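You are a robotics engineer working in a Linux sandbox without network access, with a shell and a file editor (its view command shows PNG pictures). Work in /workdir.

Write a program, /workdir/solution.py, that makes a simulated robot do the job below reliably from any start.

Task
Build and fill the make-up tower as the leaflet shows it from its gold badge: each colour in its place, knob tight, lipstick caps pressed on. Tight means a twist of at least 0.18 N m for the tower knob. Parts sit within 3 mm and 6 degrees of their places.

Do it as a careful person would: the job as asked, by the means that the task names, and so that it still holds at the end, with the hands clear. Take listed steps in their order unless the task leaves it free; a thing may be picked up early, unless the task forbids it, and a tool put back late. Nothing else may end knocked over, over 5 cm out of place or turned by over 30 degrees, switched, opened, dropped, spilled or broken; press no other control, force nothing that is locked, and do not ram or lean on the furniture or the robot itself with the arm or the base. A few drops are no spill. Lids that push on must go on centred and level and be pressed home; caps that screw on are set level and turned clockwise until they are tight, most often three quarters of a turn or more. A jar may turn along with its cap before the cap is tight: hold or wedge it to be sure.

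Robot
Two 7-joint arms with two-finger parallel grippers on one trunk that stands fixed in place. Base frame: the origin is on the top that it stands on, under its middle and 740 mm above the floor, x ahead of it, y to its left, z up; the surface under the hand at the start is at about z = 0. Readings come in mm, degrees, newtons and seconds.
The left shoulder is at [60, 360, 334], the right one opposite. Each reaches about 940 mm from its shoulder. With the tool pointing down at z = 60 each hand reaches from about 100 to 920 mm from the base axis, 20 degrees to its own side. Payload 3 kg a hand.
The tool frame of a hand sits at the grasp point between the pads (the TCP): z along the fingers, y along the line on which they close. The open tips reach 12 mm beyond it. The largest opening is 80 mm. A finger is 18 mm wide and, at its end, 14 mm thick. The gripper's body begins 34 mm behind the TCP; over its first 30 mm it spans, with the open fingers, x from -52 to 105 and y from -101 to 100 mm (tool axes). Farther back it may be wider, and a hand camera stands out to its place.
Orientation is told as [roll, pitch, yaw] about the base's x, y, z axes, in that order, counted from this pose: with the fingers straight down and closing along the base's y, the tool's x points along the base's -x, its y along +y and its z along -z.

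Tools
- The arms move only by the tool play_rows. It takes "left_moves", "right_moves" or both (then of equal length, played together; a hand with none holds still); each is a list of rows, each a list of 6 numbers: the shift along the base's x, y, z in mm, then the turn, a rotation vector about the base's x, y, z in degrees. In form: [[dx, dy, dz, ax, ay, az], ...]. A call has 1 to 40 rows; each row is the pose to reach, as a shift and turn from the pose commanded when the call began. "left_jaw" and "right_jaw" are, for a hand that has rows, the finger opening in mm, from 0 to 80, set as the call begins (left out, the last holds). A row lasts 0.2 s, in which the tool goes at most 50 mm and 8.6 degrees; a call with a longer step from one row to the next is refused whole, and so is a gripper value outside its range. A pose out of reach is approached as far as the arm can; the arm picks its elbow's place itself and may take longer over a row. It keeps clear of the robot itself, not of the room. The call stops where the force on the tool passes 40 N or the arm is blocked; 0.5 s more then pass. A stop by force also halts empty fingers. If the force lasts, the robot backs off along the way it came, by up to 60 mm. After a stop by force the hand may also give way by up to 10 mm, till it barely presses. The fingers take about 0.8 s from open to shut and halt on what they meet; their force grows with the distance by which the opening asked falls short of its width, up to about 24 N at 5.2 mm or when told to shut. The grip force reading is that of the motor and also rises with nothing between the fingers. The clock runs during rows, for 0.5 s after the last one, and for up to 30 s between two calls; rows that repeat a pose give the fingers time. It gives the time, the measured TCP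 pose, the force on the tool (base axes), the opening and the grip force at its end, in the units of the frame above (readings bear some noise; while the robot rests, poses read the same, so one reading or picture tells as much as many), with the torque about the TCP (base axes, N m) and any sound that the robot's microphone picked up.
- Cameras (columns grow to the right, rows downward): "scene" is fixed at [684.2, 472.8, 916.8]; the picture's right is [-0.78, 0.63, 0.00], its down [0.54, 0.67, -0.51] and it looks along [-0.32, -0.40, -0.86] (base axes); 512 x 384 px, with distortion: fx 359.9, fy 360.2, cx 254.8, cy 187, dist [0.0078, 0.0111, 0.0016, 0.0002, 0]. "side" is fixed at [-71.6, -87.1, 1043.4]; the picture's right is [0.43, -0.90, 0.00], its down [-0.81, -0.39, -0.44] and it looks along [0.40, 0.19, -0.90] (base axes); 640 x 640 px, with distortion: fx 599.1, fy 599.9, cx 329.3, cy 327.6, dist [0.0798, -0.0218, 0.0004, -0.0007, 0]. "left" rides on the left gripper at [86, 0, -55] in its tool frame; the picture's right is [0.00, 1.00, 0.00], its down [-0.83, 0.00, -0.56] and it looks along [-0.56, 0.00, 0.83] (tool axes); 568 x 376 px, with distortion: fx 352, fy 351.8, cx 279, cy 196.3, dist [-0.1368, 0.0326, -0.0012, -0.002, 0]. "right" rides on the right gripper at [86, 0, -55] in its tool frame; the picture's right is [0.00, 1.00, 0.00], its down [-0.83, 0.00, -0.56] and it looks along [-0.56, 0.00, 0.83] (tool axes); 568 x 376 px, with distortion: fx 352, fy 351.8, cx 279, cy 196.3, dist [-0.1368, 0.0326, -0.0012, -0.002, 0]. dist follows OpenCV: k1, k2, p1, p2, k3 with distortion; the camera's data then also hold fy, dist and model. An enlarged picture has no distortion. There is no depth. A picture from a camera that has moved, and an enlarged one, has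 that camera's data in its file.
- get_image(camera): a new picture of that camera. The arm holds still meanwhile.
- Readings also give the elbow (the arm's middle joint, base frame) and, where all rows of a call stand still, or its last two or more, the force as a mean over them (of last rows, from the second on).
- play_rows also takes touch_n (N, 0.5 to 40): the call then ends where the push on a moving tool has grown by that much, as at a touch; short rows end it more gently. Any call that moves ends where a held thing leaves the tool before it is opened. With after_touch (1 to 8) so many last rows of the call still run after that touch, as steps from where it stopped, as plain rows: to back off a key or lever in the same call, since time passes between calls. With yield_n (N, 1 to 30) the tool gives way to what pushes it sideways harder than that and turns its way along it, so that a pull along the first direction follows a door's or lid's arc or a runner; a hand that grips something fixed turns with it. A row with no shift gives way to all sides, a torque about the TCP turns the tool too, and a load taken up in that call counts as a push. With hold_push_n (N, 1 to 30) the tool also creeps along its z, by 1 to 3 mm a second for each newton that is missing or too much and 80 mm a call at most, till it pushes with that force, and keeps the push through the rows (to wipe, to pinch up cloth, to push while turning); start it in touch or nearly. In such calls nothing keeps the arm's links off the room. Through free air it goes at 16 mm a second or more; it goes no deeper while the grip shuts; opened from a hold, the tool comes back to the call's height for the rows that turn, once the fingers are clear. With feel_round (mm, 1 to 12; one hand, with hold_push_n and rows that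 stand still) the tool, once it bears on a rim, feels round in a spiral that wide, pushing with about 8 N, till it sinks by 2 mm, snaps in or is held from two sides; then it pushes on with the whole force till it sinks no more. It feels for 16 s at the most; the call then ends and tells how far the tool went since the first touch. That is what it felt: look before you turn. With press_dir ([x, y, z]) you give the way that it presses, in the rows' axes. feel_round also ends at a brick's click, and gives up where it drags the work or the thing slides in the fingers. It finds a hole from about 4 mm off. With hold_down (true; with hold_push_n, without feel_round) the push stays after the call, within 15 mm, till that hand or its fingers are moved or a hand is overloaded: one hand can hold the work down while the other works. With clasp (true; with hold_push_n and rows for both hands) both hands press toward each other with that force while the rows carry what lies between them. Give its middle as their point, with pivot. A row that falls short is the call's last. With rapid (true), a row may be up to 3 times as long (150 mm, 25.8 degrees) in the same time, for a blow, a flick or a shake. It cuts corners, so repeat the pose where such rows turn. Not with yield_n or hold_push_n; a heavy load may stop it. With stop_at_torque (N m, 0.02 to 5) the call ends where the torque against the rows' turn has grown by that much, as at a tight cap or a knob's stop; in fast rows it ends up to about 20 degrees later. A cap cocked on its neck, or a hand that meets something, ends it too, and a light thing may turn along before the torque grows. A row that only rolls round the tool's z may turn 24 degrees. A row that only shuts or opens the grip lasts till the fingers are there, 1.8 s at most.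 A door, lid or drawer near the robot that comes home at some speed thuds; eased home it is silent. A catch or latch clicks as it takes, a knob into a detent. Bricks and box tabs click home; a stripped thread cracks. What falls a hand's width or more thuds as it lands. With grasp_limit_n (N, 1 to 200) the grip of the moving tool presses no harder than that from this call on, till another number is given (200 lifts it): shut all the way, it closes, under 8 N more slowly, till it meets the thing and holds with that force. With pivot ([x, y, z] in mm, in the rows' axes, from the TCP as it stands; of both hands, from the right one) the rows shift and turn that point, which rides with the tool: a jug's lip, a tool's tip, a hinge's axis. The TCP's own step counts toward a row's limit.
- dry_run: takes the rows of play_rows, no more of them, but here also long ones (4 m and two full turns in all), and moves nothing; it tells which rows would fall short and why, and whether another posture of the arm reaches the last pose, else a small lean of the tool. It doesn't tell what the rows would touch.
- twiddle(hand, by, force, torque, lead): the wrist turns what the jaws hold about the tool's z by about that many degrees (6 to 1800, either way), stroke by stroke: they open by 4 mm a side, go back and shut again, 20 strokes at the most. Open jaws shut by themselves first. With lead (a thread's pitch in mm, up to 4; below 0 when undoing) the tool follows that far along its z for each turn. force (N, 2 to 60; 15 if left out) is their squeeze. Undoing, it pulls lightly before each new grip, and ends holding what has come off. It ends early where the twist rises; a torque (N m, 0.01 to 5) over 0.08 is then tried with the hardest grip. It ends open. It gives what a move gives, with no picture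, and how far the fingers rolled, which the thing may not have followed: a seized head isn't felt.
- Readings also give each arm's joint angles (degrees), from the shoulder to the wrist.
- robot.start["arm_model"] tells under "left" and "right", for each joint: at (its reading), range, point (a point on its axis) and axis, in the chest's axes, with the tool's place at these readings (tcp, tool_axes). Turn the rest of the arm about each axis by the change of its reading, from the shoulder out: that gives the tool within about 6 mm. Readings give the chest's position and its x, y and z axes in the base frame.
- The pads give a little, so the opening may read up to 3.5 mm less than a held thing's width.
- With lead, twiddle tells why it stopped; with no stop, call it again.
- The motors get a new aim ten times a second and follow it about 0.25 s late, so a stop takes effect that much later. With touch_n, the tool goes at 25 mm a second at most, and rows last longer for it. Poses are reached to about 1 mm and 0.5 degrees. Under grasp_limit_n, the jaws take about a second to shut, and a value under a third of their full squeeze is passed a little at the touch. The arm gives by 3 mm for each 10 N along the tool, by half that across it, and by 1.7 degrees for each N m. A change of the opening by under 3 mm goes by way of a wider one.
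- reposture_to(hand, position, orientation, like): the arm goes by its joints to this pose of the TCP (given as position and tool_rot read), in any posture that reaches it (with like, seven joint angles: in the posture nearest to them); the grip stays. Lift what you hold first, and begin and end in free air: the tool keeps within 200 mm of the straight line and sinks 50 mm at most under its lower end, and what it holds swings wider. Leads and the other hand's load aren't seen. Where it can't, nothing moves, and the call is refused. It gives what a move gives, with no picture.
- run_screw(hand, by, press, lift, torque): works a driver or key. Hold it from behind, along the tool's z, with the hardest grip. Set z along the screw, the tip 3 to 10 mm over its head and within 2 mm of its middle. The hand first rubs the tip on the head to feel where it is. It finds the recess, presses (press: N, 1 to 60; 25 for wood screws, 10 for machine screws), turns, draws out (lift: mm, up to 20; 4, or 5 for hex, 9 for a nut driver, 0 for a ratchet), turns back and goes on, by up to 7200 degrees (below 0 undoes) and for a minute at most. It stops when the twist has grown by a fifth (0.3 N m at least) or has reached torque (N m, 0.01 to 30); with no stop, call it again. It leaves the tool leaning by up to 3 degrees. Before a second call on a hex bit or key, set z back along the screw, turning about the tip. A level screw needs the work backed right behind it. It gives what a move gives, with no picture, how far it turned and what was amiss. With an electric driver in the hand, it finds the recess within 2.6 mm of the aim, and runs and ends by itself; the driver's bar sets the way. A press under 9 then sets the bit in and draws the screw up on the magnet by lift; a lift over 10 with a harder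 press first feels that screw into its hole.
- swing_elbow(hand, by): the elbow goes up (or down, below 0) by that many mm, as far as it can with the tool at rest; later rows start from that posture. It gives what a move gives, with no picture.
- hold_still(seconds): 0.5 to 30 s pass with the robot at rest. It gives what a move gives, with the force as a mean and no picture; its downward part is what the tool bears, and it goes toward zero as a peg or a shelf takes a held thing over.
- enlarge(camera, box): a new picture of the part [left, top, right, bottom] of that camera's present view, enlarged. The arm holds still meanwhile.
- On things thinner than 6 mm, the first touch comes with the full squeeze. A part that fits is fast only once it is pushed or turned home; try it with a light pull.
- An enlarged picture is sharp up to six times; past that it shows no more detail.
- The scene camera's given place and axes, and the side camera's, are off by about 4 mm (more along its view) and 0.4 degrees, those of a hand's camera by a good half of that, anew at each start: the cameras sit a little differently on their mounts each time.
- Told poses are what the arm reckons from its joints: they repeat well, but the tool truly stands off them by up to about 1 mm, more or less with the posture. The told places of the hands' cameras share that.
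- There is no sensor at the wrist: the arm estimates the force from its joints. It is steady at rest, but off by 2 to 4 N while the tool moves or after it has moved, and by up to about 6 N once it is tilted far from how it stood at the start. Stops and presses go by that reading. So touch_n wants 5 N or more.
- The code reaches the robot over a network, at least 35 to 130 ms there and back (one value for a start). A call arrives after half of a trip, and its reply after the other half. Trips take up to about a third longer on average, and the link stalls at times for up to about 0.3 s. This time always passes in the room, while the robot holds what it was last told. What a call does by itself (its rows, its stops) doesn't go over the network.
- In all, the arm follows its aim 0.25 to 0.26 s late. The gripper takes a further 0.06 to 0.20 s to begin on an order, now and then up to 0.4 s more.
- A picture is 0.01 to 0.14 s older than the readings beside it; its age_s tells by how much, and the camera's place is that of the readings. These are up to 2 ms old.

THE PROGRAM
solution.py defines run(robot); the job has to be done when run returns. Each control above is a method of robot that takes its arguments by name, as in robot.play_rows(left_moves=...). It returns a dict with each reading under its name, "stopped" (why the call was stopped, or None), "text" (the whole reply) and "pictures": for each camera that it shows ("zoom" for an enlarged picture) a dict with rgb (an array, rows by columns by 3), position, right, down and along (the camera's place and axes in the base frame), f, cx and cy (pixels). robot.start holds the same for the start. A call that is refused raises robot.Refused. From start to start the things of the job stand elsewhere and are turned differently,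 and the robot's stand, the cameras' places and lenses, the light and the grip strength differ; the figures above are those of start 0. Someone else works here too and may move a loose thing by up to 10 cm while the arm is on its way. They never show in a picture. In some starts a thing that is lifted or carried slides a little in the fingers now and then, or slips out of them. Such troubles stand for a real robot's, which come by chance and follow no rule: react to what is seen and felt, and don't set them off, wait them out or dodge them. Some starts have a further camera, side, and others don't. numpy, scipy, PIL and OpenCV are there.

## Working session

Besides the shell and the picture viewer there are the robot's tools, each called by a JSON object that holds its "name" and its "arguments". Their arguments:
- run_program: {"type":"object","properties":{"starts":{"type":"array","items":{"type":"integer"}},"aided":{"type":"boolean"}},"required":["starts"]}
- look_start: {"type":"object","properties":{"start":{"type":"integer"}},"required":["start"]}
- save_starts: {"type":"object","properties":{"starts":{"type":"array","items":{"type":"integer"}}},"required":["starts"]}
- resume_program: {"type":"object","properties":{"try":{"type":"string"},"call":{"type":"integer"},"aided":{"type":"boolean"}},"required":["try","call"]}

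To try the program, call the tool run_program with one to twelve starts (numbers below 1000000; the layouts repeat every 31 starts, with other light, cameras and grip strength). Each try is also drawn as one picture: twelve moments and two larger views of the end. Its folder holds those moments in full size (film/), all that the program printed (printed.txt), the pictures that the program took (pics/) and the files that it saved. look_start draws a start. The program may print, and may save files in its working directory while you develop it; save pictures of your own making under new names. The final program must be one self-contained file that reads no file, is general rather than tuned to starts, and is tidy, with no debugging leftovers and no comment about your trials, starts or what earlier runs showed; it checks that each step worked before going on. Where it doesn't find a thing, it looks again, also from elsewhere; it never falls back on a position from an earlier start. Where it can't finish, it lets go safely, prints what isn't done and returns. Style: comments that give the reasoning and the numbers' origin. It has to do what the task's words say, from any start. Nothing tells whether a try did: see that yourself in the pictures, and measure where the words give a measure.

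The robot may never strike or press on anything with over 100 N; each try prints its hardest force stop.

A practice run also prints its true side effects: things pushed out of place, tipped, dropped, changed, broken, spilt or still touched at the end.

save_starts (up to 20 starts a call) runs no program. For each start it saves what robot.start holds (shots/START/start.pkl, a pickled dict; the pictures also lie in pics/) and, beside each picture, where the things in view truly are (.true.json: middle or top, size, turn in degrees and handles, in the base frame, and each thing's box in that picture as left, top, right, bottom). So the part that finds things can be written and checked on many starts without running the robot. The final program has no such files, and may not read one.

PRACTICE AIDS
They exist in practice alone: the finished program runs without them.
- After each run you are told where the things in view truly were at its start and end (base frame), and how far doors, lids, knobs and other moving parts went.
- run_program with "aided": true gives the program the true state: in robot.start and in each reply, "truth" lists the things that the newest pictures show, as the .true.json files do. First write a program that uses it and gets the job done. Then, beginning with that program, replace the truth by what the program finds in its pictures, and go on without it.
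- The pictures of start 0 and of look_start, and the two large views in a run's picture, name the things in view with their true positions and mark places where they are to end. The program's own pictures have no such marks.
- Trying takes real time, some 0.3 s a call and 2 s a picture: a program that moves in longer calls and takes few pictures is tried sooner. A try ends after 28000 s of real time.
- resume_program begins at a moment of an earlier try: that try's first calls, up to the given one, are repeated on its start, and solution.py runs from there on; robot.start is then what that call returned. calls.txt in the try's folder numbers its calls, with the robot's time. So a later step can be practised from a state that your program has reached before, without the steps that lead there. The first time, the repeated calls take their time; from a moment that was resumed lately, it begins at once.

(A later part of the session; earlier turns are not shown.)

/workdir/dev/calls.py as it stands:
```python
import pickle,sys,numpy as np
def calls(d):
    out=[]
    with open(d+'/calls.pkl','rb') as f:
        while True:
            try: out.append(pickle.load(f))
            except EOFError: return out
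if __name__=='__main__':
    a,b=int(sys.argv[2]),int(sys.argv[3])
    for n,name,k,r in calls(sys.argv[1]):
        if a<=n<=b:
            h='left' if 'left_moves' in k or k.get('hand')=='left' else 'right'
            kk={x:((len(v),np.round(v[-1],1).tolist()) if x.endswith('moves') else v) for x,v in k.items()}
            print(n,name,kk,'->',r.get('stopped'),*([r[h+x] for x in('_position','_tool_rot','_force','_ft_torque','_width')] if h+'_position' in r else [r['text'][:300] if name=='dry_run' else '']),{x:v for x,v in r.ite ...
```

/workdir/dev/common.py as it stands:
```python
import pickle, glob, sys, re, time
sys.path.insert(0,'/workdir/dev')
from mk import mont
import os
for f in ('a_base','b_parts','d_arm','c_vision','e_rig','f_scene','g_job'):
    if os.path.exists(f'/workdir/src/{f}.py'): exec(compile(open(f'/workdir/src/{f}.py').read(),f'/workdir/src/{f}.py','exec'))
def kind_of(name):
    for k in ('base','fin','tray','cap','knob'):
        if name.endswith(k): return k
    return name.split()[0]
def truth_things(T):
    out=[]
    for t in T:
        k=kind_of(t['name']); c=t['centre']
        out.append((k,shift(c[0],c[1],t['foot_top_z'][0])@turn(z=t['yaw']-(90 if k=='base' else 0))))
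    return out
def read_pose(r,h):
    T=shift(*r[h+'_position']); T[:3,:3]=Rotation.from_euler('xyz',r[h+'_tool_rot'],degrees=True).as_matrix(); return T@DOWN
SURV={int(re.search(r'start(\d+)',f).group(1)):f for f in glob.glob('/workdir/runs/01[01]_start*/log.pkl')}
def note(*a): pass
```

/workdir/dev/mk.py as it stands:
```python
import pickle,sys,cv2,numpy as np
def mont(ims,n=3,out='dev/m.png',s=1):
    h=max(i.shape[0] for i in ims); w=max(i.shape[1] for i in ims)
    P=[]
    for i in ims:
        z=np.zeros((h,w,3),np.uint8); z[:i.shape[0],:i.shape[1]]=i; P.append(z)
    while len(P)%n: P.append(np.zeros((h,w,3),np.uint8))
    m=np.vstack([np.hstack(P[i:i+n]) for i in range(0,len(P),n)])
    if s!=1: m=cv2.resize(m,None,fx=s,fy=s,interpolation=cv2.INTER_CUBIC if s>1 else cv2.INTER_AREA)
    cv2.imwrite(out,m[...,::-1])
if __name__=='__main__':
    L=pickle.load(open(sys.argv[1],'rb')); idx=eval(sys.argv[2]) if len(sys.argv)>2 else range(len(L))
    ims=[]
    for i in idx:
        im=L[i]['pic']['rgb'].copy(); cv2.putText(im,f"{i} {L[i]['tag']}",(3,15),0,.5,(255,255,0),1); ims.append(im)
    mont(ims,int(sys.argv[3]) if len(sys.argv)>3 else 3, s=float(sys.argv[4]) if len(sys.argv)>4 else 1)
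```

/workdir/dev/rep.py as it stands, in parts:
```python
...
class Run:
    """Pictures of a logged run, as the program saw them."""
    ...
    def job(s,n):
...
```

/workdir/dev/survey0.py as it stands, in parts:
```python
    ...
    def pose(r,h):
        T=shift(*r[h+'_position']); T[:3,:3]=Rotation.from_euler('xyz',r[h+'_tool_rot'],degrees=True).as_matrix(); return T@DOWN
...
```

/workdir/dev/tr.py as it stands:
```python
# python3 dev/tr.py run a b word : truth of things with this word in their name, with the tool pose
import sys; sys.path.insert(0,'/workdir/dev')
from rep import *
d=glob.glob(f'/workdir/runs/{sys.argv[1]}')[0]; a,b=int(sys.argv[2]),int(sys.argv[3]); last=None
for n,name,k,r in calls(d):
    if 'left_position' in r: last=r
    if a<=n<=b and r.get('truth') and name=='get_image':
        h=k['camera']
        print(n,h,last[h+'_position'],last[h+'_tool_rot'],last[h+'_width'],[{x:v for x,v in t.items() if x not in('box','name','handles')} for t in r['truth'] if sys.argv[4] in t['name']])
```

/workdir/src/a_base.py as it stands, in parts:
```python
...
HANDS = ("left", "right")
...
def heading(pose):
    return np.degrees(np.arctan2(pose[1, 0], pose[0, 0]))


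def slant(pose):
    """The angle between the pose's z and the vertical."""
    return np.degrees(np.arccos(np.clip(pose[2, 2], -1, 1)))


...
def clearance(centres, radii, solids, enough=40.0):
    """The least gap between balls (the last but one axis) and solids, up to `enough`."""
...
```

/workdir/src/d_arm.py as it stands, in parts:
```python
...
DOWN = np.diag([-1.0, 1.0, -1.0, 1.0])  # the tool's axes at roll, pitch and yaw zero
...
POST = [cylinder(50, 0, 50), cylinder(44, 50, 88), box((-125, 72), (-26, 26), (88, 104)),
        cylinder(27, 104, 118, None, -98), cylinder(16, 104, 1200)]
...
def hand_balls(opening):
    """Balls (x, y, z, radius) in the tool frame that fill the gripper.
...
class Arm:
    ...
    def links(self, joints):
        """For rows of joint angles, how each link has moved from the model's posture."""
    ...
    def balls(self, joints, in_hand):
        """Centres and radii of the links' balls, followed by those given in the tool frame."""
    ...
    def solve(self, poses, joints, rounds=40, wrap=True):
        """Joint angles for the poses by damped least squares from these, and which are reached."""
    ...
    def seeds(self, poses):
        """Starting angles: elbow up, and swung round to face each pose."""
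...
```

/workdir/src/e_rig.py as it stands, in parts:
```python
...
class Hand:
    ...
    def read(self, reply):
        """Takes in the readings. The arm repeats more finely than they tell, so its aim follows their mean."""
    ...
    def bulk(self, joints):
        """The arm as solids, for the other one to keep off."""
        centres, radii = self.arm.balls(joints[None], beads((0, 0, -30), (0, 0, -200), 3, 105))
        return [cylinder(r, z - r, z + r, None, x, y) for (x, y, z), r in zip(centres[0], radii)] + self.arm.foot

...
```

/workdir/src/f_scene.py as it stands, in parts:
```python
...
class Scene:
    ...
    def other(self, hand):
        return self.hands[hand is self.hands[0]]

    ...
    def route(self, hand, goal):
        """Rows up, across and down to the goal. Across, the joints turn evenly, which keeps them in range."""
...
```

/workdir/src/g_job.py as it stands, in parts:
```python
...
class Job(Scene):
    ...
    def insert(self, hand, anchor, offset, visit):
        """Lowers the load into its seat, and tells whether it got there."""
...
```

```bash
cd /workdir; cat dev/rep.py; awk '$1>=32 && $1<=105' runs/021_start4/notes.txt | cut -c1-150; awk '$1>=55 && $1<=95' runs/021_start5/notes.txt | cut -c1-150;  sed -n '/DONE 9/,$p' runs/021_start12/notes.txt | cut -c1-170 | awk '$1>385 && $1<457'| tail -32
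```

```text
from common import *
from calls import calls
class Run:
    """Pictures of a logged run, as the program saw them."""
    def __init__(s,pat):
        s.d=glob.glob(f'/workdir/runs/{pat}')[0]; s.C={n:(name,k,r) for n,name,k,r in calls(s.d)}
        s.states={int(os.path.basename(f)[6:10]):pickle.load(open(f,'rb')) for f in glob.glob(s.d+'/state_*.pkl')}
    def state(s,n):
        ks=[k for k in s.states if k<=n]; return s.states[max(ks) if ks else min(s.states)]
    def job(s,n):
        d=s.state(n)
        class Rb: start=d['start']
        job=Job(Rb)
        job.things=[Thing(t['kind'],t['pose']) for t in d['things']]
        for x,t in zip(job.things,d['things']): x.on=job.all('base')[0] if t.get('seated') else None if t.get('on') is None else job.things[t['on']]
        job.base=job.all('base')[0]
        if not hasattr(s,'cal'):
            s.cal={}
            for h in job.hands:
                ns=[n for n,(name,k,r) in s.C.items() if name=='get_image' and k['camera']==h.name]
                if len(ns) and min(s.C)<5:
                    P=[s.pic(n,job) for n in ns[:12]]; h.width=80; h.calibrate(P[:5]); s.cal[h.name]=dict(mount=h.mount,greys=h.greys,offsets=h.offsets)
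                else: s.cal[h.name]={k:d['hands'][HANDS.index(h.name)][k] for k in('mount','greys','offsets')}
        for h in job.hands: vars(h).update({k:(list(v) if k!='mount' else v) for k,v in s.cal[h.name].items()})
        return job
    def pic(s,n,job=None):
        job=job or s.job(n); name,k,r=s.C[n]; h=job.hands[HANDS.index(k['camera'])]
        m=max(i for i in s.C if i<n and 'left_position' in s.C[i][2]); h.read(s.C[m][2])
        class Rb: get_image=staticmethod(lambda **k: r)
        h.robot=Rb; p=h.look(); p.rgb=r['pictures'][h.name]['rgb']; p.tool=h.pose; p.hand=h.name; p.n=n; p.width=h.width
        p.truth=truth_things(r['truth']) if r.get('truth') else None; p.raw=r.get('truth')
        return p
def draw(p,items,others=(),s=2,crop=None):
    im=cv2.resize((255*(p.rgb/255.)**.75).astype(np.uint8),None,fx=s,fy=s,interpolation=cv2.INTER_CUBIC)
    for shape,pose in items:
        o=Outline(p,shape,pose,list(others)); px=p.pixels(carried(pose,o.points))
        if not o.count: continue
        f=o.found(px[None],o.normals*np.maximum(.6*o.scale,1.3)[:,None])[0]
        for (u,v),x in zip((px+.5)*s-.5,f): cv2.circle(im,(int(round(u)),int(round(v))),0 if s<3 else 1,(0,255,0) if x>.2 else (255,255,0) if x>-.1 else (255,0,0),-1)
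    if crop: im=im[int(crop[1]*s):int(crop[3]*s),int(crop[0]*s):int(crop[2]*s)].copy()
    cv2.putText(im,str(p.n),(3,15),0,.5,(255,255,0),1); return im
def near(p,kind,pose): return min((q for k,q in p.truth if k==kind),key=lambda q:np.linalg.norm(q[:3,3]-pose[:3,3]))
34 locate fin [-1.13 -0.25 0.23 0.00 0.00 0.07] 0.74
36 locate fin [-0.11 -0.10 0.52 0.00 0.00 0.00] 0.91
38 grasp None 2.40 [-0.07 0.66 -0.50 0.00 0.32 -0.02] [-0.90 -1.00 0.90]
42 locate base [0.08 0.99 -0.13 0.00 0.00 0.12] 0.36
44 locate base [0.00 -0.05 -0.22 0.00 0.00 0.07] 0.37
45 down True [0.44 -0.38 10.9 -0.02 -0.13 -0.01] [-0.30 -1.80 0.30] None
49 locate base [-0.13 -0.80 -0.32 0.00 0.00 -0.05] 0.39
51 locate base [-0.04 -0.04 -0.47 0.00 0.00 0.03] 0.36
52 down True [0.09 -0.34 10.9 0.21 0.25 0.01] [-1.00 0.40 0.10] None
53 ASIDE
57 aside [0.77 0.69 10.7 0.17 -0.10 -0.11]
59 plan fin right <279.7 205.7 4.0|70.8> 0.00 3.6 1.00 11 [0.00 0.00 1.00]
63 locate fin [-1.17 -0.78 0.27 0.00 0.00 0.13] 0.75
65 locate fin [-0.17 -0.10 0.73 0.00 0.00 -0.04] 0.90
67 grasp None 2.40 [-0.43 0.08 0.00 0.25 0.12 -0.14] [-1.40 -0.80 0.20]
71 locate base [-0.38 -0.98 -0.23 0.00 0.00 0.10] 0.38
73 locate base [-0.05 0.17 -0.43 0.00 0.00 0.01] 0.36
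74 down True [0.12 -0.95 9.0 -0.15 0.15 0.14] [-1.40 -2.00 1.30] None
78 locate base [0.18 -0.20 -0.32 0.00 0.00 -0.06] 0.38
80 locate base [0.07 0.08 -0.29 0.00 0.00 0.04] 0.37
81 down True [0.26 -1.12 11.7 0.03 -0.06 0.16] [-1.30 -1.70 0.00] None
82 ASIDE
86 aside [-0.13 0.19 11.7 0.11 -0.10 -0.20]
88 plan fin right <342.7 183.0 4.0|70.9> 0.00 4.0 1.00 11 [0.00 0.00 1.00]
92 locate fin [-4.6 1.32 0.17 0.00 0.00 -0.12] 0.59
94 locate fin [-0.32 -0.34 0.78 0.00 0.00 -0.02] 0.52
96 grasp None 2.40 [0.48 -0.12 0.00 -0.03 -0.09 0.22] [-0.40 -2.10 0.90]
100 locate base [-0.04 -0.01 -0.28 0.00 0.00 0.06] 0.37
102 locate base [-0.04 0.12 -0.26 0.00 0.00 -0.07] 0.37
103 down True [-0.38 -0.06 0.01 0.01 0.13 0.16] [0.70 -2.00 1.50] None
55 locate fin [-0.62 2.06 0.15 0.00 0.00 0.14] 0.85
57 locate fin [0.10 0.24 -0.12 0.00 0.00 -0.04] 0.88
59 grasp None 2.40 [-0.05 0.08 0.10 0.00 0.00 -0.01] [0.10 1.00 1.10]
63 locate base [-0.33 0.29 -0.13 0.00 0.00 -0.15] 0.68
65 locate base [-0.09 0.05 -0.14 0.00 0.00 -0.01] 0.71
66 down True [0.60 0.83 14.4 -0.18 0.22 -0.06] [0.00 1.70 2.00] None
70 locate base [-0.11 -0.01 -0.29 0.00 0.00 -0.10] 0.70
72 locate base [0.09 -0.10 -0.16 0.00 0.00 0.01] 0.70
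73 down True [0.29 0.73 14.8 -0.02 -0.30 0.03] [1.00 0.50 2.00] None
74 ASIDE
78 aside [0.72 -0.36 14.5 -0.00 0.10 -0.09]
80 plan fin right <298.9 169.7 4.0|92.4> 0.00 1.01 1.51 17 [0.00 0.00 1.00]
84 locate fin [0.27 -0.92 0.17 0.00 0.00 -0.01] 0.74
86 locate fin [0.09 0.29 -0.09 0.00 0.00 -0.03] 0.86
88 grasp None 2.40 [0.05 0.29 0.30 0.20 0.01 0.15] [0.80 -1.10 0.20]
92 locate base [-0.10 0.10 -0.57 0.00 0.00 -0.01] 0.67
94 locate base [0.19 0.03 -0.38 0.00 0.00 0.06] 0.71
95 down True [-0.25 0.14 -0.19 0.15 0.09 -0.07] [-0.60 1.90 0.40] None
389 badge <362.3 -190.8 -0.0|31.1> [0.00 0.00 0.00 0.99] 0.52
389 still there tray 0.62
389 stroke left 45 -225
393 locate tray [0.50 -0.14 -0.34 0.00 0.00 -0.06] 0.56
395 locate tray [-0.02 -0.04 -0.37 0.00 -0.00 0.02] 0.59
398 pressing [-2.50 1.90 7.0]
399 turned 130.0 stopped in row 14 (left hand): the torque grew by the amount [-1.80 -2.30 -0.60] [0.26 -0.25 -0.15] None
404 torques [0.02 -0.07 -0.04 -0.10]
409 torques [-0.27 -0.28 -0.25 -0.23]
409 twist 0.21 None
412 pressing [-2.50 3.9 9.1]
414 turned 160.9 stopped in row 3 (left hand): the torque grew by the amount  [-0.60 -1.40 0.00] [0.02 -0.10 -0.18] None
419 torques [-0.04 0.07 -0.09 0.07]
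424 torques [-0.19 -0.17 -0.15 -0.12]
424 twist 0.16 None
428 pressing [-4.3 0.20 6.5]
430 turned 163.9 stopped in row 3 (left hand): the torque grew by the amount  [-2.00 1.00 1.70] [0.04 -0.50 -0.14] None
435 torques [0.33 0.20 0.10 0.03]
440 torques [-0.28 -0.23 -0.25 -0.24]
440 twist 0.42 None
442 locate tray [-0.21 0.15 0.16 -0.00 -0.00 -1.42] 0.50
442 knob height [0.01 -0.05 -0.28 0.00 0.00 0.00]
442 DONE 10
442 plan purple right <114.4 -507.5 0.0|0.3> 30.0 3.2 None 34 [0.00 0.00 1.00]
446 locate purple [0.51 -0.03 -0.09 0.00 0.00 0.01] 0.36
448 locate purple [-0.09 0.32 -0.29 0.00 0.00 0.01] 0.30
450 grasp None 19.1 [-0.31 -0.25 -0.13 -0.06 0.06 0.02] [1.00 1.50 2.50]
451 ASIDE
455 aside [0.06 0.20 -0.19 -0.06 -0.10 0.04]
```

```bash
cd /workdir; cat dev/common.py | head -30; cat > dev/t22.py <<'E'
import sys; sys.path.insert(0,'/workdir/dev')
from rep import *
np.set_printoptions(precision=1,suppress=True)
for pat,n in (('021_start12',457),('021_start4',748),('021_start8',835)):
    R=Run(pat); R.cal={h:dict(mount=np.eye(4),greys=[],offsets=[]) for h in HANDS}; job=R.job(n)
    m=max(i for i in R.C if i<=n and 'left_position' in R.C[i][2])
    for h in job.hands: h.read(dict(R.C[m][2],stopped='x')); print(pat,h.name,h.pose[:3,3],heading(h.pose@DOWN),slant(h.pose@DOWN),h.joints)
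    for h in job.hands:
        print(h.name,len(job.route(h,h.rest)))
        c,r=h.arm.balls(h.joints[None],hand_balls(80)); o=job.other(h)
        g=[(round(float(clearance(c[:,[i]],r[[i]],o.bulk(o.joints))[0])),round(float(clearance(c[:,[i]],r[[i]],POST)[0])),i) for i in range(12,len(r))]
        print(sorted(g)[:3],sorted(g,key=lambda x:x[1])[:3],len(h.arm.link_balls))
E
python3 dev/t22.py; python3 dev/calls.py runs/021_start12 449 458 | cut -c1-200;  python3 dev/calls.py runs/021_start4 742 750 | cut -c1-200; python3 dev/tr.py 021_start4 34 52 fin | cut -c1-330
```

```text
import pickle, glob, sys, re, time
sys.path.insert(0,'/workdir/dev')
from mk import mont
import os
for f in ('a_base','b_parts','d_arm','c_vision','e_rig','f_scene','g_job'):
    if os.path.exists(f'/workdir/src/{f}.py'): exec(compile(open(f'/workdir/src/{f}.py').read(),f'/workdir/src/{f}.py','exec'))
def kind_of(name):
    for k in ('base','fin','tray','cap','knob'):
        if name.endswith(k): return k
    return name.split()[0]
def truth_things(T):
    out=[]
    for t in T:
        k=kind_of(t['name']); c=t['centre']
        out.append((k,shift(c[0],c[1],t['foot_top_z'][0])@turn(z=t['yaw']-(90 if k=='base' else 0))))
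    return out
def read_pose(r,h):
    T=shift(*r[h+'_position']); T[:3,:3]=Rotation.from_euler('xyz',r[h+'_tool_rot'],degrees=True).as_matrix(); return T@DOWN
SURV={int(re.search(r'start(\d+)',f).group(1)):f for f in glob.glob('/workdir/runs/01[01]_start*/log.pkl')}
def note(*a): pass
021_start12 left [359.9 439.9 559.7] -0.2 0.22360670692763843 [-30.2 -41.8   9.  122.2   5.9  99.1 -22.7]
021_start12 right [451.9  39.8 109.7] -3.579320217298628e-18 29.800152375440927 [-82.4 -76.5  99.8  99.9  78.1 108.1   0.1]
left 3
[(40, 40, 12), (40, 40, 13), (40, 40, 14)] [(40, 40, 12), (40, 40, 13), (40, 40, 14)] 20
right 0
[(40, 40, 12), (40, 40, 13), (40, 40, 14)] [(40, 40, 12), (40, 40, 13), (40, 40, 14)] 20
021_start4 left [429.9  39.6 189.2] 74.7 0.22360670692926835 [-54.3 -38.9  94.  134.9  50.4  54.8  80.6]
021_start4 right [ 359.9 -439.5  560.7] 0.2 0.0 [ -7.6 -41.   -4.2 122.   -2.8  99.  -11.5]
left 0
[(40, 40, 12), (40, 40, 13), (40, 40, 14)] [(40, 40, 12), (40, 40, 13), (40, 40, 14)] 20
right 3
[(40, 40, 12), (40, 40, 13), (40, 40, 14)] [(40, 40, 12), (40, 40, 13), (40, 40, 14)] 20
021_start8 left [432.5 401.1 287.2] -120.7 28.075023906573804 [-154.2   15.9  163.5  142.7  144.5  -32.7   91.7]
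021_start8 right [416.9 199.8 265.3] -119.89999999999999 0.14142132034538188 [  57.7   23.5   -0.2   96.2    0.    60.4 -182.6]
left 0
[(-53, 40, 19), (-25, 40, 16), (-20, 40, 18)] [(40, 40, 12), (40, 40, 13), (40, 40, 14)] 20
right 0
[(-1, 40, 61), (4, 40, 50), (4, 40, 57)] [(40, 40, 12), (40, 40, 13), (40, 40, 14)] 20
449 play_rows {'right_moves': (11, [-0.1, 0.3, -51.9, 0.0, -0.0, 0.0]), 'touch_n': 8.0} -> None [115.8, -508.7, 29.9] [-0.1, 30.0, -44.7] [0.5, 1.2, 2.4] [-0.32, -0.21, -0.18] 34.0 
450 play_rows {'right_moves': (1, [0.0, 0.0, 0.0, 0.0, 0.0, 0.0]), 'grasp_limit_n': 200, 'right_jaw': 0.0} -> None [115.8, -508.7, 29.9] [-0.1, 30.0, -44.7] [1.0, 1.5, 2.5] [-0.33, -0.22, -0.12] 19.1 
451 play_rows {'right_moves': (5, [0.0, 0.0, 80.0, 0.0, 0.0, 0.0])} -> None [116.4, -508.1, 109.7] [0.0, 30.0, -44.7] [0.7, 0.1, 1.1] [-0.18, -0.09, -0.21] 19.1 
452 dry_run {'right_moves': (9, [335.7, 548.5, -80.0, -0.0, 0.0, 44.7])} -> None every row is in reach {'every row is in reach': ''}
453 play_rows {'right_moves': (24, [335.7, 548.5, 0.0, -0.0, 0.0, 44.7])} -> None [451.4, 40.3, 110.5] [0.0, 29.9, 0.0] [0.3, 1.5, -0.3] [-0.18, -0.13, -0.02] 19.1 
454 play_rows {'right_moves': (2, [0.1, -0.1, -50.1, -0.0, 0.0, 0.0])} -> None [452.1, 40.3, 60.3] [0.0, 29.9, 0.0] [0.9, 0.7, -0.1] [-0.08, -0.2, -0.21] 19.1 
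455 play_rows {'right_moves': (12, [-0.1, -0.1, -33.1, -0.0, 0.0, 0.0]), 'touch_n': 7.0} -> stopped in row 12 (right hand): the force on the tool changed by as much as was asked; the commanded pose no
456 play_rows {'right_moves': (1, [0.0, 0.0, 0.0, 0.0, 0.0, 0.0]), 'right_jaw': 32.0} -> None [451.8, 40.2, 29.8] [-0.1, 29.9, 0.0] [-0.7, 0.9, -0.1] [-0.07, -0.31, -0.15] 32.1 
457 play_rows {'right_moves': (6, [0.0, 0.0, 80.0, 0.0, 0.0, 0.0])} -> None [451.9, 39.8, 109.7] [-0.1, 29.8, 0.0] [-0.7, 1.3, -1.5] [-0.19, -0.18, -0.11] 32.1 
742 dry_run {'right_moves': (6, [-351.4, 67.7, -82.8, 11.8, 43.9, -28.4])} -> None every row is in reach {'every row is in reach': ''}
743 play_rows {'right_moves': (15, [-351.4, 67.7, -82.8, 11.8, 43.9, -28.4]), 'right_jaw': 80.0} -> None [203.7, -133.0, 278.0] [0.1, 55.1, -29.8] [0.7, -1.7, -1.2] [0.21, -0.21, -0.43] 79.9 {'stops s
744 get_image {'camera': 'right'} -> None  
745 dry_run {'right_moves': (5, [85.0, -417.3, 24.6, -1.4, -15.4, 49.7])} -> None every row is in reach {'every row is in reach': ''}
746 play_rows {'right_moves': (12, [85.0, -417.3, 24.6, -1.4, -15.4, 49.7]), 'right_jaw': 80.0} -> None [288.4, -549.7, 303.2] [0.1, 40.1, 19.8] [-0.4, -2.8, 0.0] [0.18, -0.32, -0.33] 79.9 {'stops so 
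747 get_image {'camera': 'right'} -> None  
748 play_rows {'right_moves': (9, [71.4, 109.6, 257.3, 7.0, -39.6, -19.1])} -> None [359.9, -439.5, 560.7] [0.0, 0.0, 0.2] [-1.6, -2.0, -1.0] [0.18, -0.13, -0.09] 79.9 {'stops so far': '1, the hardest
34 right [310.4, 194.9, 127.7] [0.0, 0.2, 70.5] 79.9 [{'centre': [246.0, 216.0, 32.0], 'size': [68.0, 3.0, 55.0], 'yaw': -109.0, 'tilt': 0, 'foot_top_z': [4.0, 59.0]}, {'centre': [278.0, 205.0, 32.0], 'size': [68.0, 3.0, 55.0], 'yaw': -109.0, 'tilt': 0, 'foot_top_z': [4.0, 59.0]}, {'centre': [311.0, 194.0, 32.0], 'size': [68.0, 
36 right [343.4, 182.9, 99.8] [-0.1, -0.2, 70.9] 11.6 [{'centre': [246.0, 216.0, 32.0], 'size': [68.0, 3.0, 55.0], 'yaw': -109.0, 'tilt': 0, 'foot_top_z': [4.0, 59.0]}, {'centre': [278.0, 205.0, 32.0], 'size': [68.0, 3.0, 55.0], 'yaw': -109.0, 'tilt': 0, 'foot_top_z': [4.0, 59.0]}, {'centre': [311.0, 194.0, 32.0], 'size': [68.0,
42 right [474.9, 81.7, 161.0] [-0.1, 0.0, 84.4] 2.2 [{'centre': [246.0, 216.0, 32.0], 'size': [68.0, 3.0, 55.0], 'yaw': -109.0, 'tilt': 0, 'foot_top_z': [4.0, 59.0]}, {'centre': [278.0, 205.0, 32.0], 'size': [68.0, 3.0, 55.0], 'yaw': -109.0, 'tilt': 0, 'foot_top_z': [4.0, 59.0]}, {'centre': [311.0, 194.0, 32.0], 'size': [68.0, 3
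44 right [475.2, 85.3, 133.4] [-0.1, 0.0, 84.9] 2.2 [{'centre': [246.0, 216.0, 32.0], 'size': [68.0, 3.0, 55.0], 'yaw': -109.0, 'tilt': 0, 'foot_top_z': [4.0, 59.0]}, {'centre': [278.0, 205.0, 32.0], 'size': [68.0, 3.0, 55.0], 'yaw': -109.0, 'tilt': 0, 'foot_top_z': [4.0, 59.0]}, {'centre': [311.0, 194.0, 32.0], 'size': [68.0, 3
49 right [474.7, 82.5, 161.1] [-0.1, 0.0, 84.9] 2.2 [{'centre': [246.0, 216.0, 32.0], 'size': [68.0, 3.0, 55.0], 'yaw': -109.0, 'tilt': 0, 'foot_top_z': [4.0, 59.0]}, {'centre': [278.0, 205.0, 32.0], 'size': [68.0, 3.0, 55.0], 'yaw': -109.0, 'tilt': 0, 'foot_top_z': [4.0, 59.0]}, {'centre': [311.0, 194.0, 32.0], 'size': [68.0, 3
51 right [475.4, 84.4, 133.2] [-0.1, 0.0, 84.8] 2.2 [{'centre': [246.0, 216.0, 32.0], 'size': [68.0, 3.0, 55.0], 'yaw': -109.0, 'tilt': 0, 'foot_top_z': [4.0, 59.0]}, {'centre': [278.0, 205.0, 32.0], 'size': [68.0, 3.0, 55.0], 'yaw': -109.0, 'tilt': 0, 'foot_top_z': [4.0, 59.0]}, {'centre': [311.0, 194.0, 32.0], 'size': [68.0, 3
```

```bash
cd /workdir; cat > dev/t23.py <<'E'
import sys; sys.path.insert(0,'/workdir/dev')
from rep import *
np.set_printoptions(precision=0,suppress=True,linewidth=200)
for d in sorted(glob.glob('/workdir/runs/'+sys.argv[1])):
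    R=Run(os.path.basename(d))
    if not R.states: continue
    R.cal={h:dict(mount=np.eye(4),greys=[],offsets=[]) for h in HANDS}; job=R.job(40)
    for h in job.hands:
        ns=[n for n,(name,k,r) in R.C.items() if name=='play_rows' and h.name+'_moves' in k]
        Q=np.array([R.C[n][2][h.name+'_joint angles'] for n in ns]); P=np.array([read_pose(R.C[n][2],h.name) for n in ns])
        C,ok=h.arm.solve(P,h.arm.seeds(P))
        E=np.linalg.norm(carried_all:=h.arm.links(Q)[:,3,:3,:3]@h.arm.points[3]+h.arm.links(Q)[:,3,:3,3]-h.arm.links(C)[:,3,:3,:3]@h.arm.points[3]-h.arm.links(C)[:,3,:3,3],axis=1)
        dq=np.abs(Q-C)[:,:6].max(1)
        print(d[-8:],h.name,'elbow dev pct',np.percentile(E,[50,90,100]),'joint',np.percentile(dq,[50,90,100]))
        last=-99
        for i in np.flatnonzero(E>100):
            if ns[i]-last>25: print('    ',ns[i],P[i,:3,3],round(heading(P[i]@DOWN)),round(slant(P[i]@DOWN)),Q[i],C[i],round(E[i]))
            last=ns[i]
print(h.arm.low,h.arm.high)
E
python3 dev/t23.py '021_*'
```

```text
1_start1 left elbow dev pct [ 25.  77. 227.] joint [ 73. 165. 194.]
     181 [360. 440. 560.] 0 0 [ 14. -44. -17. 122. -12. 101.  -0.] [-15. -41.  -0. 122.   0.  99. -15.] 102
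     287 [350.  -1. 106.] 165 0 [  -9.   21.   56.  143.  -37.   30. -117.] [  51.   11.   -0.  145.   -0.   24. -143.] 105
     450 [314.  32. 103.] 164 0 [ -21.   18.   66.  151.  -38.   26. -117.] [  52.    6.    0.  154.    1.   20. -144.] 101
     480 [209.  30. 265.] 0 0 [ 33. -33.  34. 156.  22.  54.  49.] [ 66. -28.   0. 157.  -0.  51.  66.] 101
     538 [358.  24. 104.] 165 0 [ -16.   21.   59.  145.  -39.   30. -119.] [  48.   10.   -0.  147.   -0.   23. -146.] 109
     604 [254.  24. 265.] 0 0 [ 20. -29.  40. 152.  23.  53.  42.] [ 60. -23.   0. 153.   0.  49.  60.] 105
     656 [319.  23. 104.] 165 0 [ -18.   19.   64.  150.  -39.   28. -115.] [  52.    7.    0.  152.   -0.   22. -143.] 105
     809 [211.  68. 266.] 0 0 [ 18. -48.  46. 160.  37.  63.  33.] [ 63. -35.  -0. 163.  -0.  53.  63.] 189
     914 [337. 119. 110.] 75 0 [-41. -26.  94. 158.  55.  32.  78.] [ 41.  -1.  -0. 162.  -0.  19. 117.] 159
1_start1 right elbow dev pct [ 37.  68. 325.] joint [21. 36. 97.]
     204 [160. -27. 265.] 0 0 [ 30. -41.  44. 158.  32.  59.  48.] [ 73. -31.   0. 160.   0.  52.  73.] 158
     728 [ 360. -440.  560.] 0 0 [ 29. -48. -24. 121. -18. 103.   8.] [-15. -41.   0. 122.  -0.  99. -15.] 156
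     820 [ 359. -440.  560.] 0 0 [ 68. -66. -34. 118. -36. 118.  34.] [-15. -41.  -0. 122.   0.  99. -15.] 325
     865 [444.  16. 472.] 153 11 [145. -46. -68. 103. -53.  99. -74.] [  48.   -7.   -0.  107.  -11.   77. -103.] 217
_start12 left elbow dev pct [ 81. 219. 227.] joint [31. 65. 67.]
     137 [361. 440. 560.] 0 0 [ 24. -46. -22. 122. -16. 102.   6.] [-15. -41.  -0. 122.   0.  98. -15.] 139
     231 [ 189. -199.  110.] -149 0 [ 23.  41.  55. 119. -48.  46. -40.] [ 77.  24.  -0. 122.  -0.  34. -72.] 164
     388 [ 414. -282.  170.] 120 0 [  29.   54.   47.   77.  -40.   67. -160.] [  61.   43.    0.   79.    0.   59. -179.] 108
     415 [ 363. -192.  106.] -130 0 [ 26.  39.  38. 108. -33.  45. -48.] [ 61.  32.  -0. 109.  -0.  39. -69.] 106
_start12 right elbow dev pct [ 36. 413. 615.] joint [ 27. 132. 196.]
     370 [ 270. -123.  265.] -60 0 [ 10. -48.  40. 163.  33.  62.  82.] [ 49. -38.  -0. 164.  -0.  53. 109.] 167
     445 [ 115. -508.  110.] -45 30 [-117.  -80.   94.  173.   66.   92.  -64.] [ -1. -79. -90. 172. -70. 103.  36.] 615
1_start4 left elbow dev pct [ 28. 123. 220.] joint [ 21.  71. 133.]
     168 [382. 428.  84.] -150 22 [  91.  -18. -111.  154.  -18.   43. -152.] [ -14.    5.    0.  155.    9.   41. -172.] 103
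     257 [360. 440. 560.] 0 0 [ 20. -45. -20. 122. -14. 102.   3.] [-15. -41.   0. 122.  -0.  99. -15.] 121
     286 [471.  33. 106.] 180 0 [ -14.   30.   51.  130.  -41.   37. -114.] [  39.   18.   -0.  133.   -1.   29. -141.] 126
     432 [525. -56. 170.] 120 0 [ -16.   50.   68.  107.  -54.   63. -166.] [  42.   24.   -0.  110.   -0.   45. -198.] 197
     462 [473.  35. 104.] -126 0 [ -9.  27.  45. 130. -34.  35. -64.] [ 38.  19.  -0. 132.  -0.  29. -88.] 106
     493 [471.  34. 107.] -155 0 [-11.  27.  47. 131. -36.  35. -92.] [  38.   18.   -0.  132.   -0.   29. -116.] 110
     676 [376. 120. 265.] -60 0 [ -6. -28.  43. 151.  24.  53. -41.] [ 37. -21.  -0. 152.  -0.  49. -23.] 108
1_start4 right elbow dev pct [ 46.  69. 101.] joint [21. 39. 51.]
     204 [235. 389. 112.] 136 22 [ 45.  59.  39.  79. -18.  42. -58.] [ 73.  50.   1.  78.  27.  44. -81.] 101
1_start5 left elbow dev pct [ 21.  95. 176.] joint [20. 50. 68.]
     33 [360. 440. 560.] 0 0 [ 15. -44. -17. 122. -12. 101.   0.] [-15. -41.  -0. 122.   0.  99. -15.] 104
     192 [360. 440. 560.] 0 0 [ 17. -44. -18. 122. -13. 101.   1.] [-15. -41.   0. 122.  -0.  99. -15.] 110
     226 [360. 440. 560.] 0 0 [ 19. -45. -19. 122. -14. 101.   2.] [-15. -41.   0. 122.  -0.  98. -15.] 120
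     284 [337. -18. 107.] 165 0 [  -6.   22.   56.  142.  -38.   31. -114.] [  54.   11.   -0.  144.   -1.   25. -140.] 108
     460 [337. -17. 103.] 164 0 [  -7.   23.   56.  141.  -39.   31. -114.] [  54.   12.    0.  144.    0.   24. -142.] 115
     532 [381. -18. 104.] 165 1 [ -15.   34.   61.  135.  -51.   39. -110.] [  50.   15.   -0.  138.   -1.   26. -144.] 165
     594 [348. -24. 103.] 164 0 [  -9.   27.   58.  138.  -43.   34. -112.] [  53.   13.    0.  141.    0.   26. -143.] 132
     877 [361. 440. 560.] 0 0 [ 17. -44. -18. 122. -13. 101.   1.] [-15. -41.   0. 122.  -0.  99. -15.] 111
1_start5 right elbow dev pct [ 48.  79. 104.] joint [23. 40. 49.]
     199 [201.  69.  32.] -14 22 [ 27.  30.  37. 142.  12.  20.  64.] [ 67.  24.   2. 139.  47.  29.  39.] 104
1_start8 left elbow dev pct [ 24.  93. 229.] joint [138. 164. 190.]
     223 [374.  15. 106.] 165 0 [ -20.   28.   62.  141.  -47.   34. -115.] [  48.   11.   -0.  144.   -0.   24. -147.] 142
     369 [374.  64. 104.] -90 0 [-29.  22.  65. 148. -44.  30. -15.] [ 43.   8.  -0. 151.  -0.  21. -46.] 123
     830 [433. 400. 286.] -121 28 [-154.   16.  164.  143.  144.  -33.   92.] [  -5.  -39.   -1.  171.  -22.   22. -113.] 142
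1_start8 right elbow dev pct [31. 45. 92.] joint [14. 22. 27.]
[-164.  -99. -164.    6. -164.  -33. -209.] [164.  99. 164. 174. 164. 179. 119.]
```

```bash
cd /workdir; grep -h " sits " runs/021_*/notes.txt | awk '{print $3,$4,$5,$6,$NF}' | tr -d '[' | sort | awk '{k=$1; a[k]=a[k] sprintf(" (%.1f %.1f %.1f|%.2f)",$2,$3,$4,$5)} END{for(k in a) print k,a[k]}'; grep -h " END" runs/021_*/notes.txt; for s in 1 4 5 8 12; do grep "DONE" runs/021_start$s/notes.txt | awk '{printf "%s ",$1}'; echo; done; for n in 32 51 107 126 226 263; do grep "^$n " runs/021_start1/calls.txt; done; grep -h " down " runs/021_*/notes.txt | awk '{printf "%s ",$6}'
```

```text
yellow  (0.0 -0.4 -0.4|0.59) (0.2 0.5 -0.5|0.64) (0.3 -0.9 -0.9|0.70) (0.3 -0.1 -0.3|0.71) (0.7 -0.9 -0.7|0.66)
knob  (-0.4 -0.1 2.1|0.65) (-0.6 -0.4 2.2|0.55) (0.1 -0.1 0.8|0.54) (0.3 0.6 2.7|0.66) (0.5 0.7 1.2|0.67)
fin  (-0.0 -0.1 -0.2|0.77) (-0.1 -0.5 0.9|0.63) (-0.1 0.3 1.0|0.85) (-0.2 -0.4 0.5|0.54) (-0.2 -0.0 1.2|0.88) (-0.3 -0.2 1.6|0.88) (-1.5 0.1 2.1|0.49) (-2.3 -0.5 3.1|0.51) (0.1 0.1 0.1|0.71) (0.1 0.2 0.4|0.82) (0.1 -0.0 0.3|0.93) (0.1 0.1 0.3|0.89) (0.1 0.5 0.4|0.57) (0.1 -0.5 0.6|0.52) (0.1 0.2 0.8|0.64) (0.2 -0.4 1.3|0.80) (0.2 -0.0 0.7|0.48) (0.2 -0.5 0.8|0.58) (0.2 0.1 0.5|0.44) (0.4 0.1 0.7|0.67)
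black  (-0.0 0.3 -1.1|0.49) (-0.2 0.3 -1.0|0.43) (-0.3 -0.1 -3.2|0.54) (-1.3 -0.1 -1.4|0.39) (0.2 -0.4 -1.0|0.35)
tray  (-0.5 -0.4 0.1|0.57) (-0.7 0.2 0.3|0.56) (0.2 0.1 0.2|0.55) (0.6 -0.1 -0.0|0.52) (0.7 0.3 0.1|0.47)
green  (-0.2 -0.4 -2.0|0.36) (-0.7 0.6 0.3|0.80) (-0.8 1.2 1.0|0.22) (-0.9 -1.2 -1.9|0.50) (-1.2 -0.4 0.7|0.25) (0.3 -1.0 -0.5|0.27) (0.5 -0.1 -0.8|0.22)
blue  (-0.1 0.7 -1.4|0.56) (-0.3 0.6 -2.3|0.58) (-0.8 1.0 -2.1|0.51) (0.1 0.4 -0.9|0.62) (0.3 0.0 -1.3|0.63)
38 END real 152 in calls 77 sim 89.2 cpu 35
1289 END real 2726 in calls 2473 sim 1901.4 cpu 216
457 END real 1304 in calls 1123 sim 836.3 cpu 134
748 END real 1942 in calls 1737 sim 1233.0 cpu 152
877 END real 2416 in calls 2159 sim 1588.3 cpu 216
835 END real 1739 in calls 1592 sim 1100.8 cpu 101
51 69 87 107 126 145 185 226 245 
106 124 142 162 181 200 219 238 256 
51 98 116 134 154 172 191 235 254 
48 66 84 102 121 140 159 177 195 
50 68 86 104 122 155 190 209 228 442 
32 65.1 s get_image
51 99.1 s get_image
107 183.1 s get_image
126 212.8 s get_image
226 373.4 s get_image
263 422.5 s get_image
0.34 0.39 0.39 -0.28 -0.05 -0.03 -0.38 -0.14 -0.32 1.62 -0.16 -0.43 -0.36 -0.18 -0.33 0.06 0.17 0.01 -0.13 1.19 10.9 10.9 9.0 11.7 0.01 -0.41 -0.06 -0.26 -0.16 0.13 0.50 0.17 -0.32 2.01 -0.21 14.4 14.8 -0.19 0.18 0.26 2.90 0.23 4.0 0.27 -0.13 1.94 0.14 -0.31 -0.52 -0.49 0.16 0.22 -0.75 0.15 -0.28 1.75 
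```

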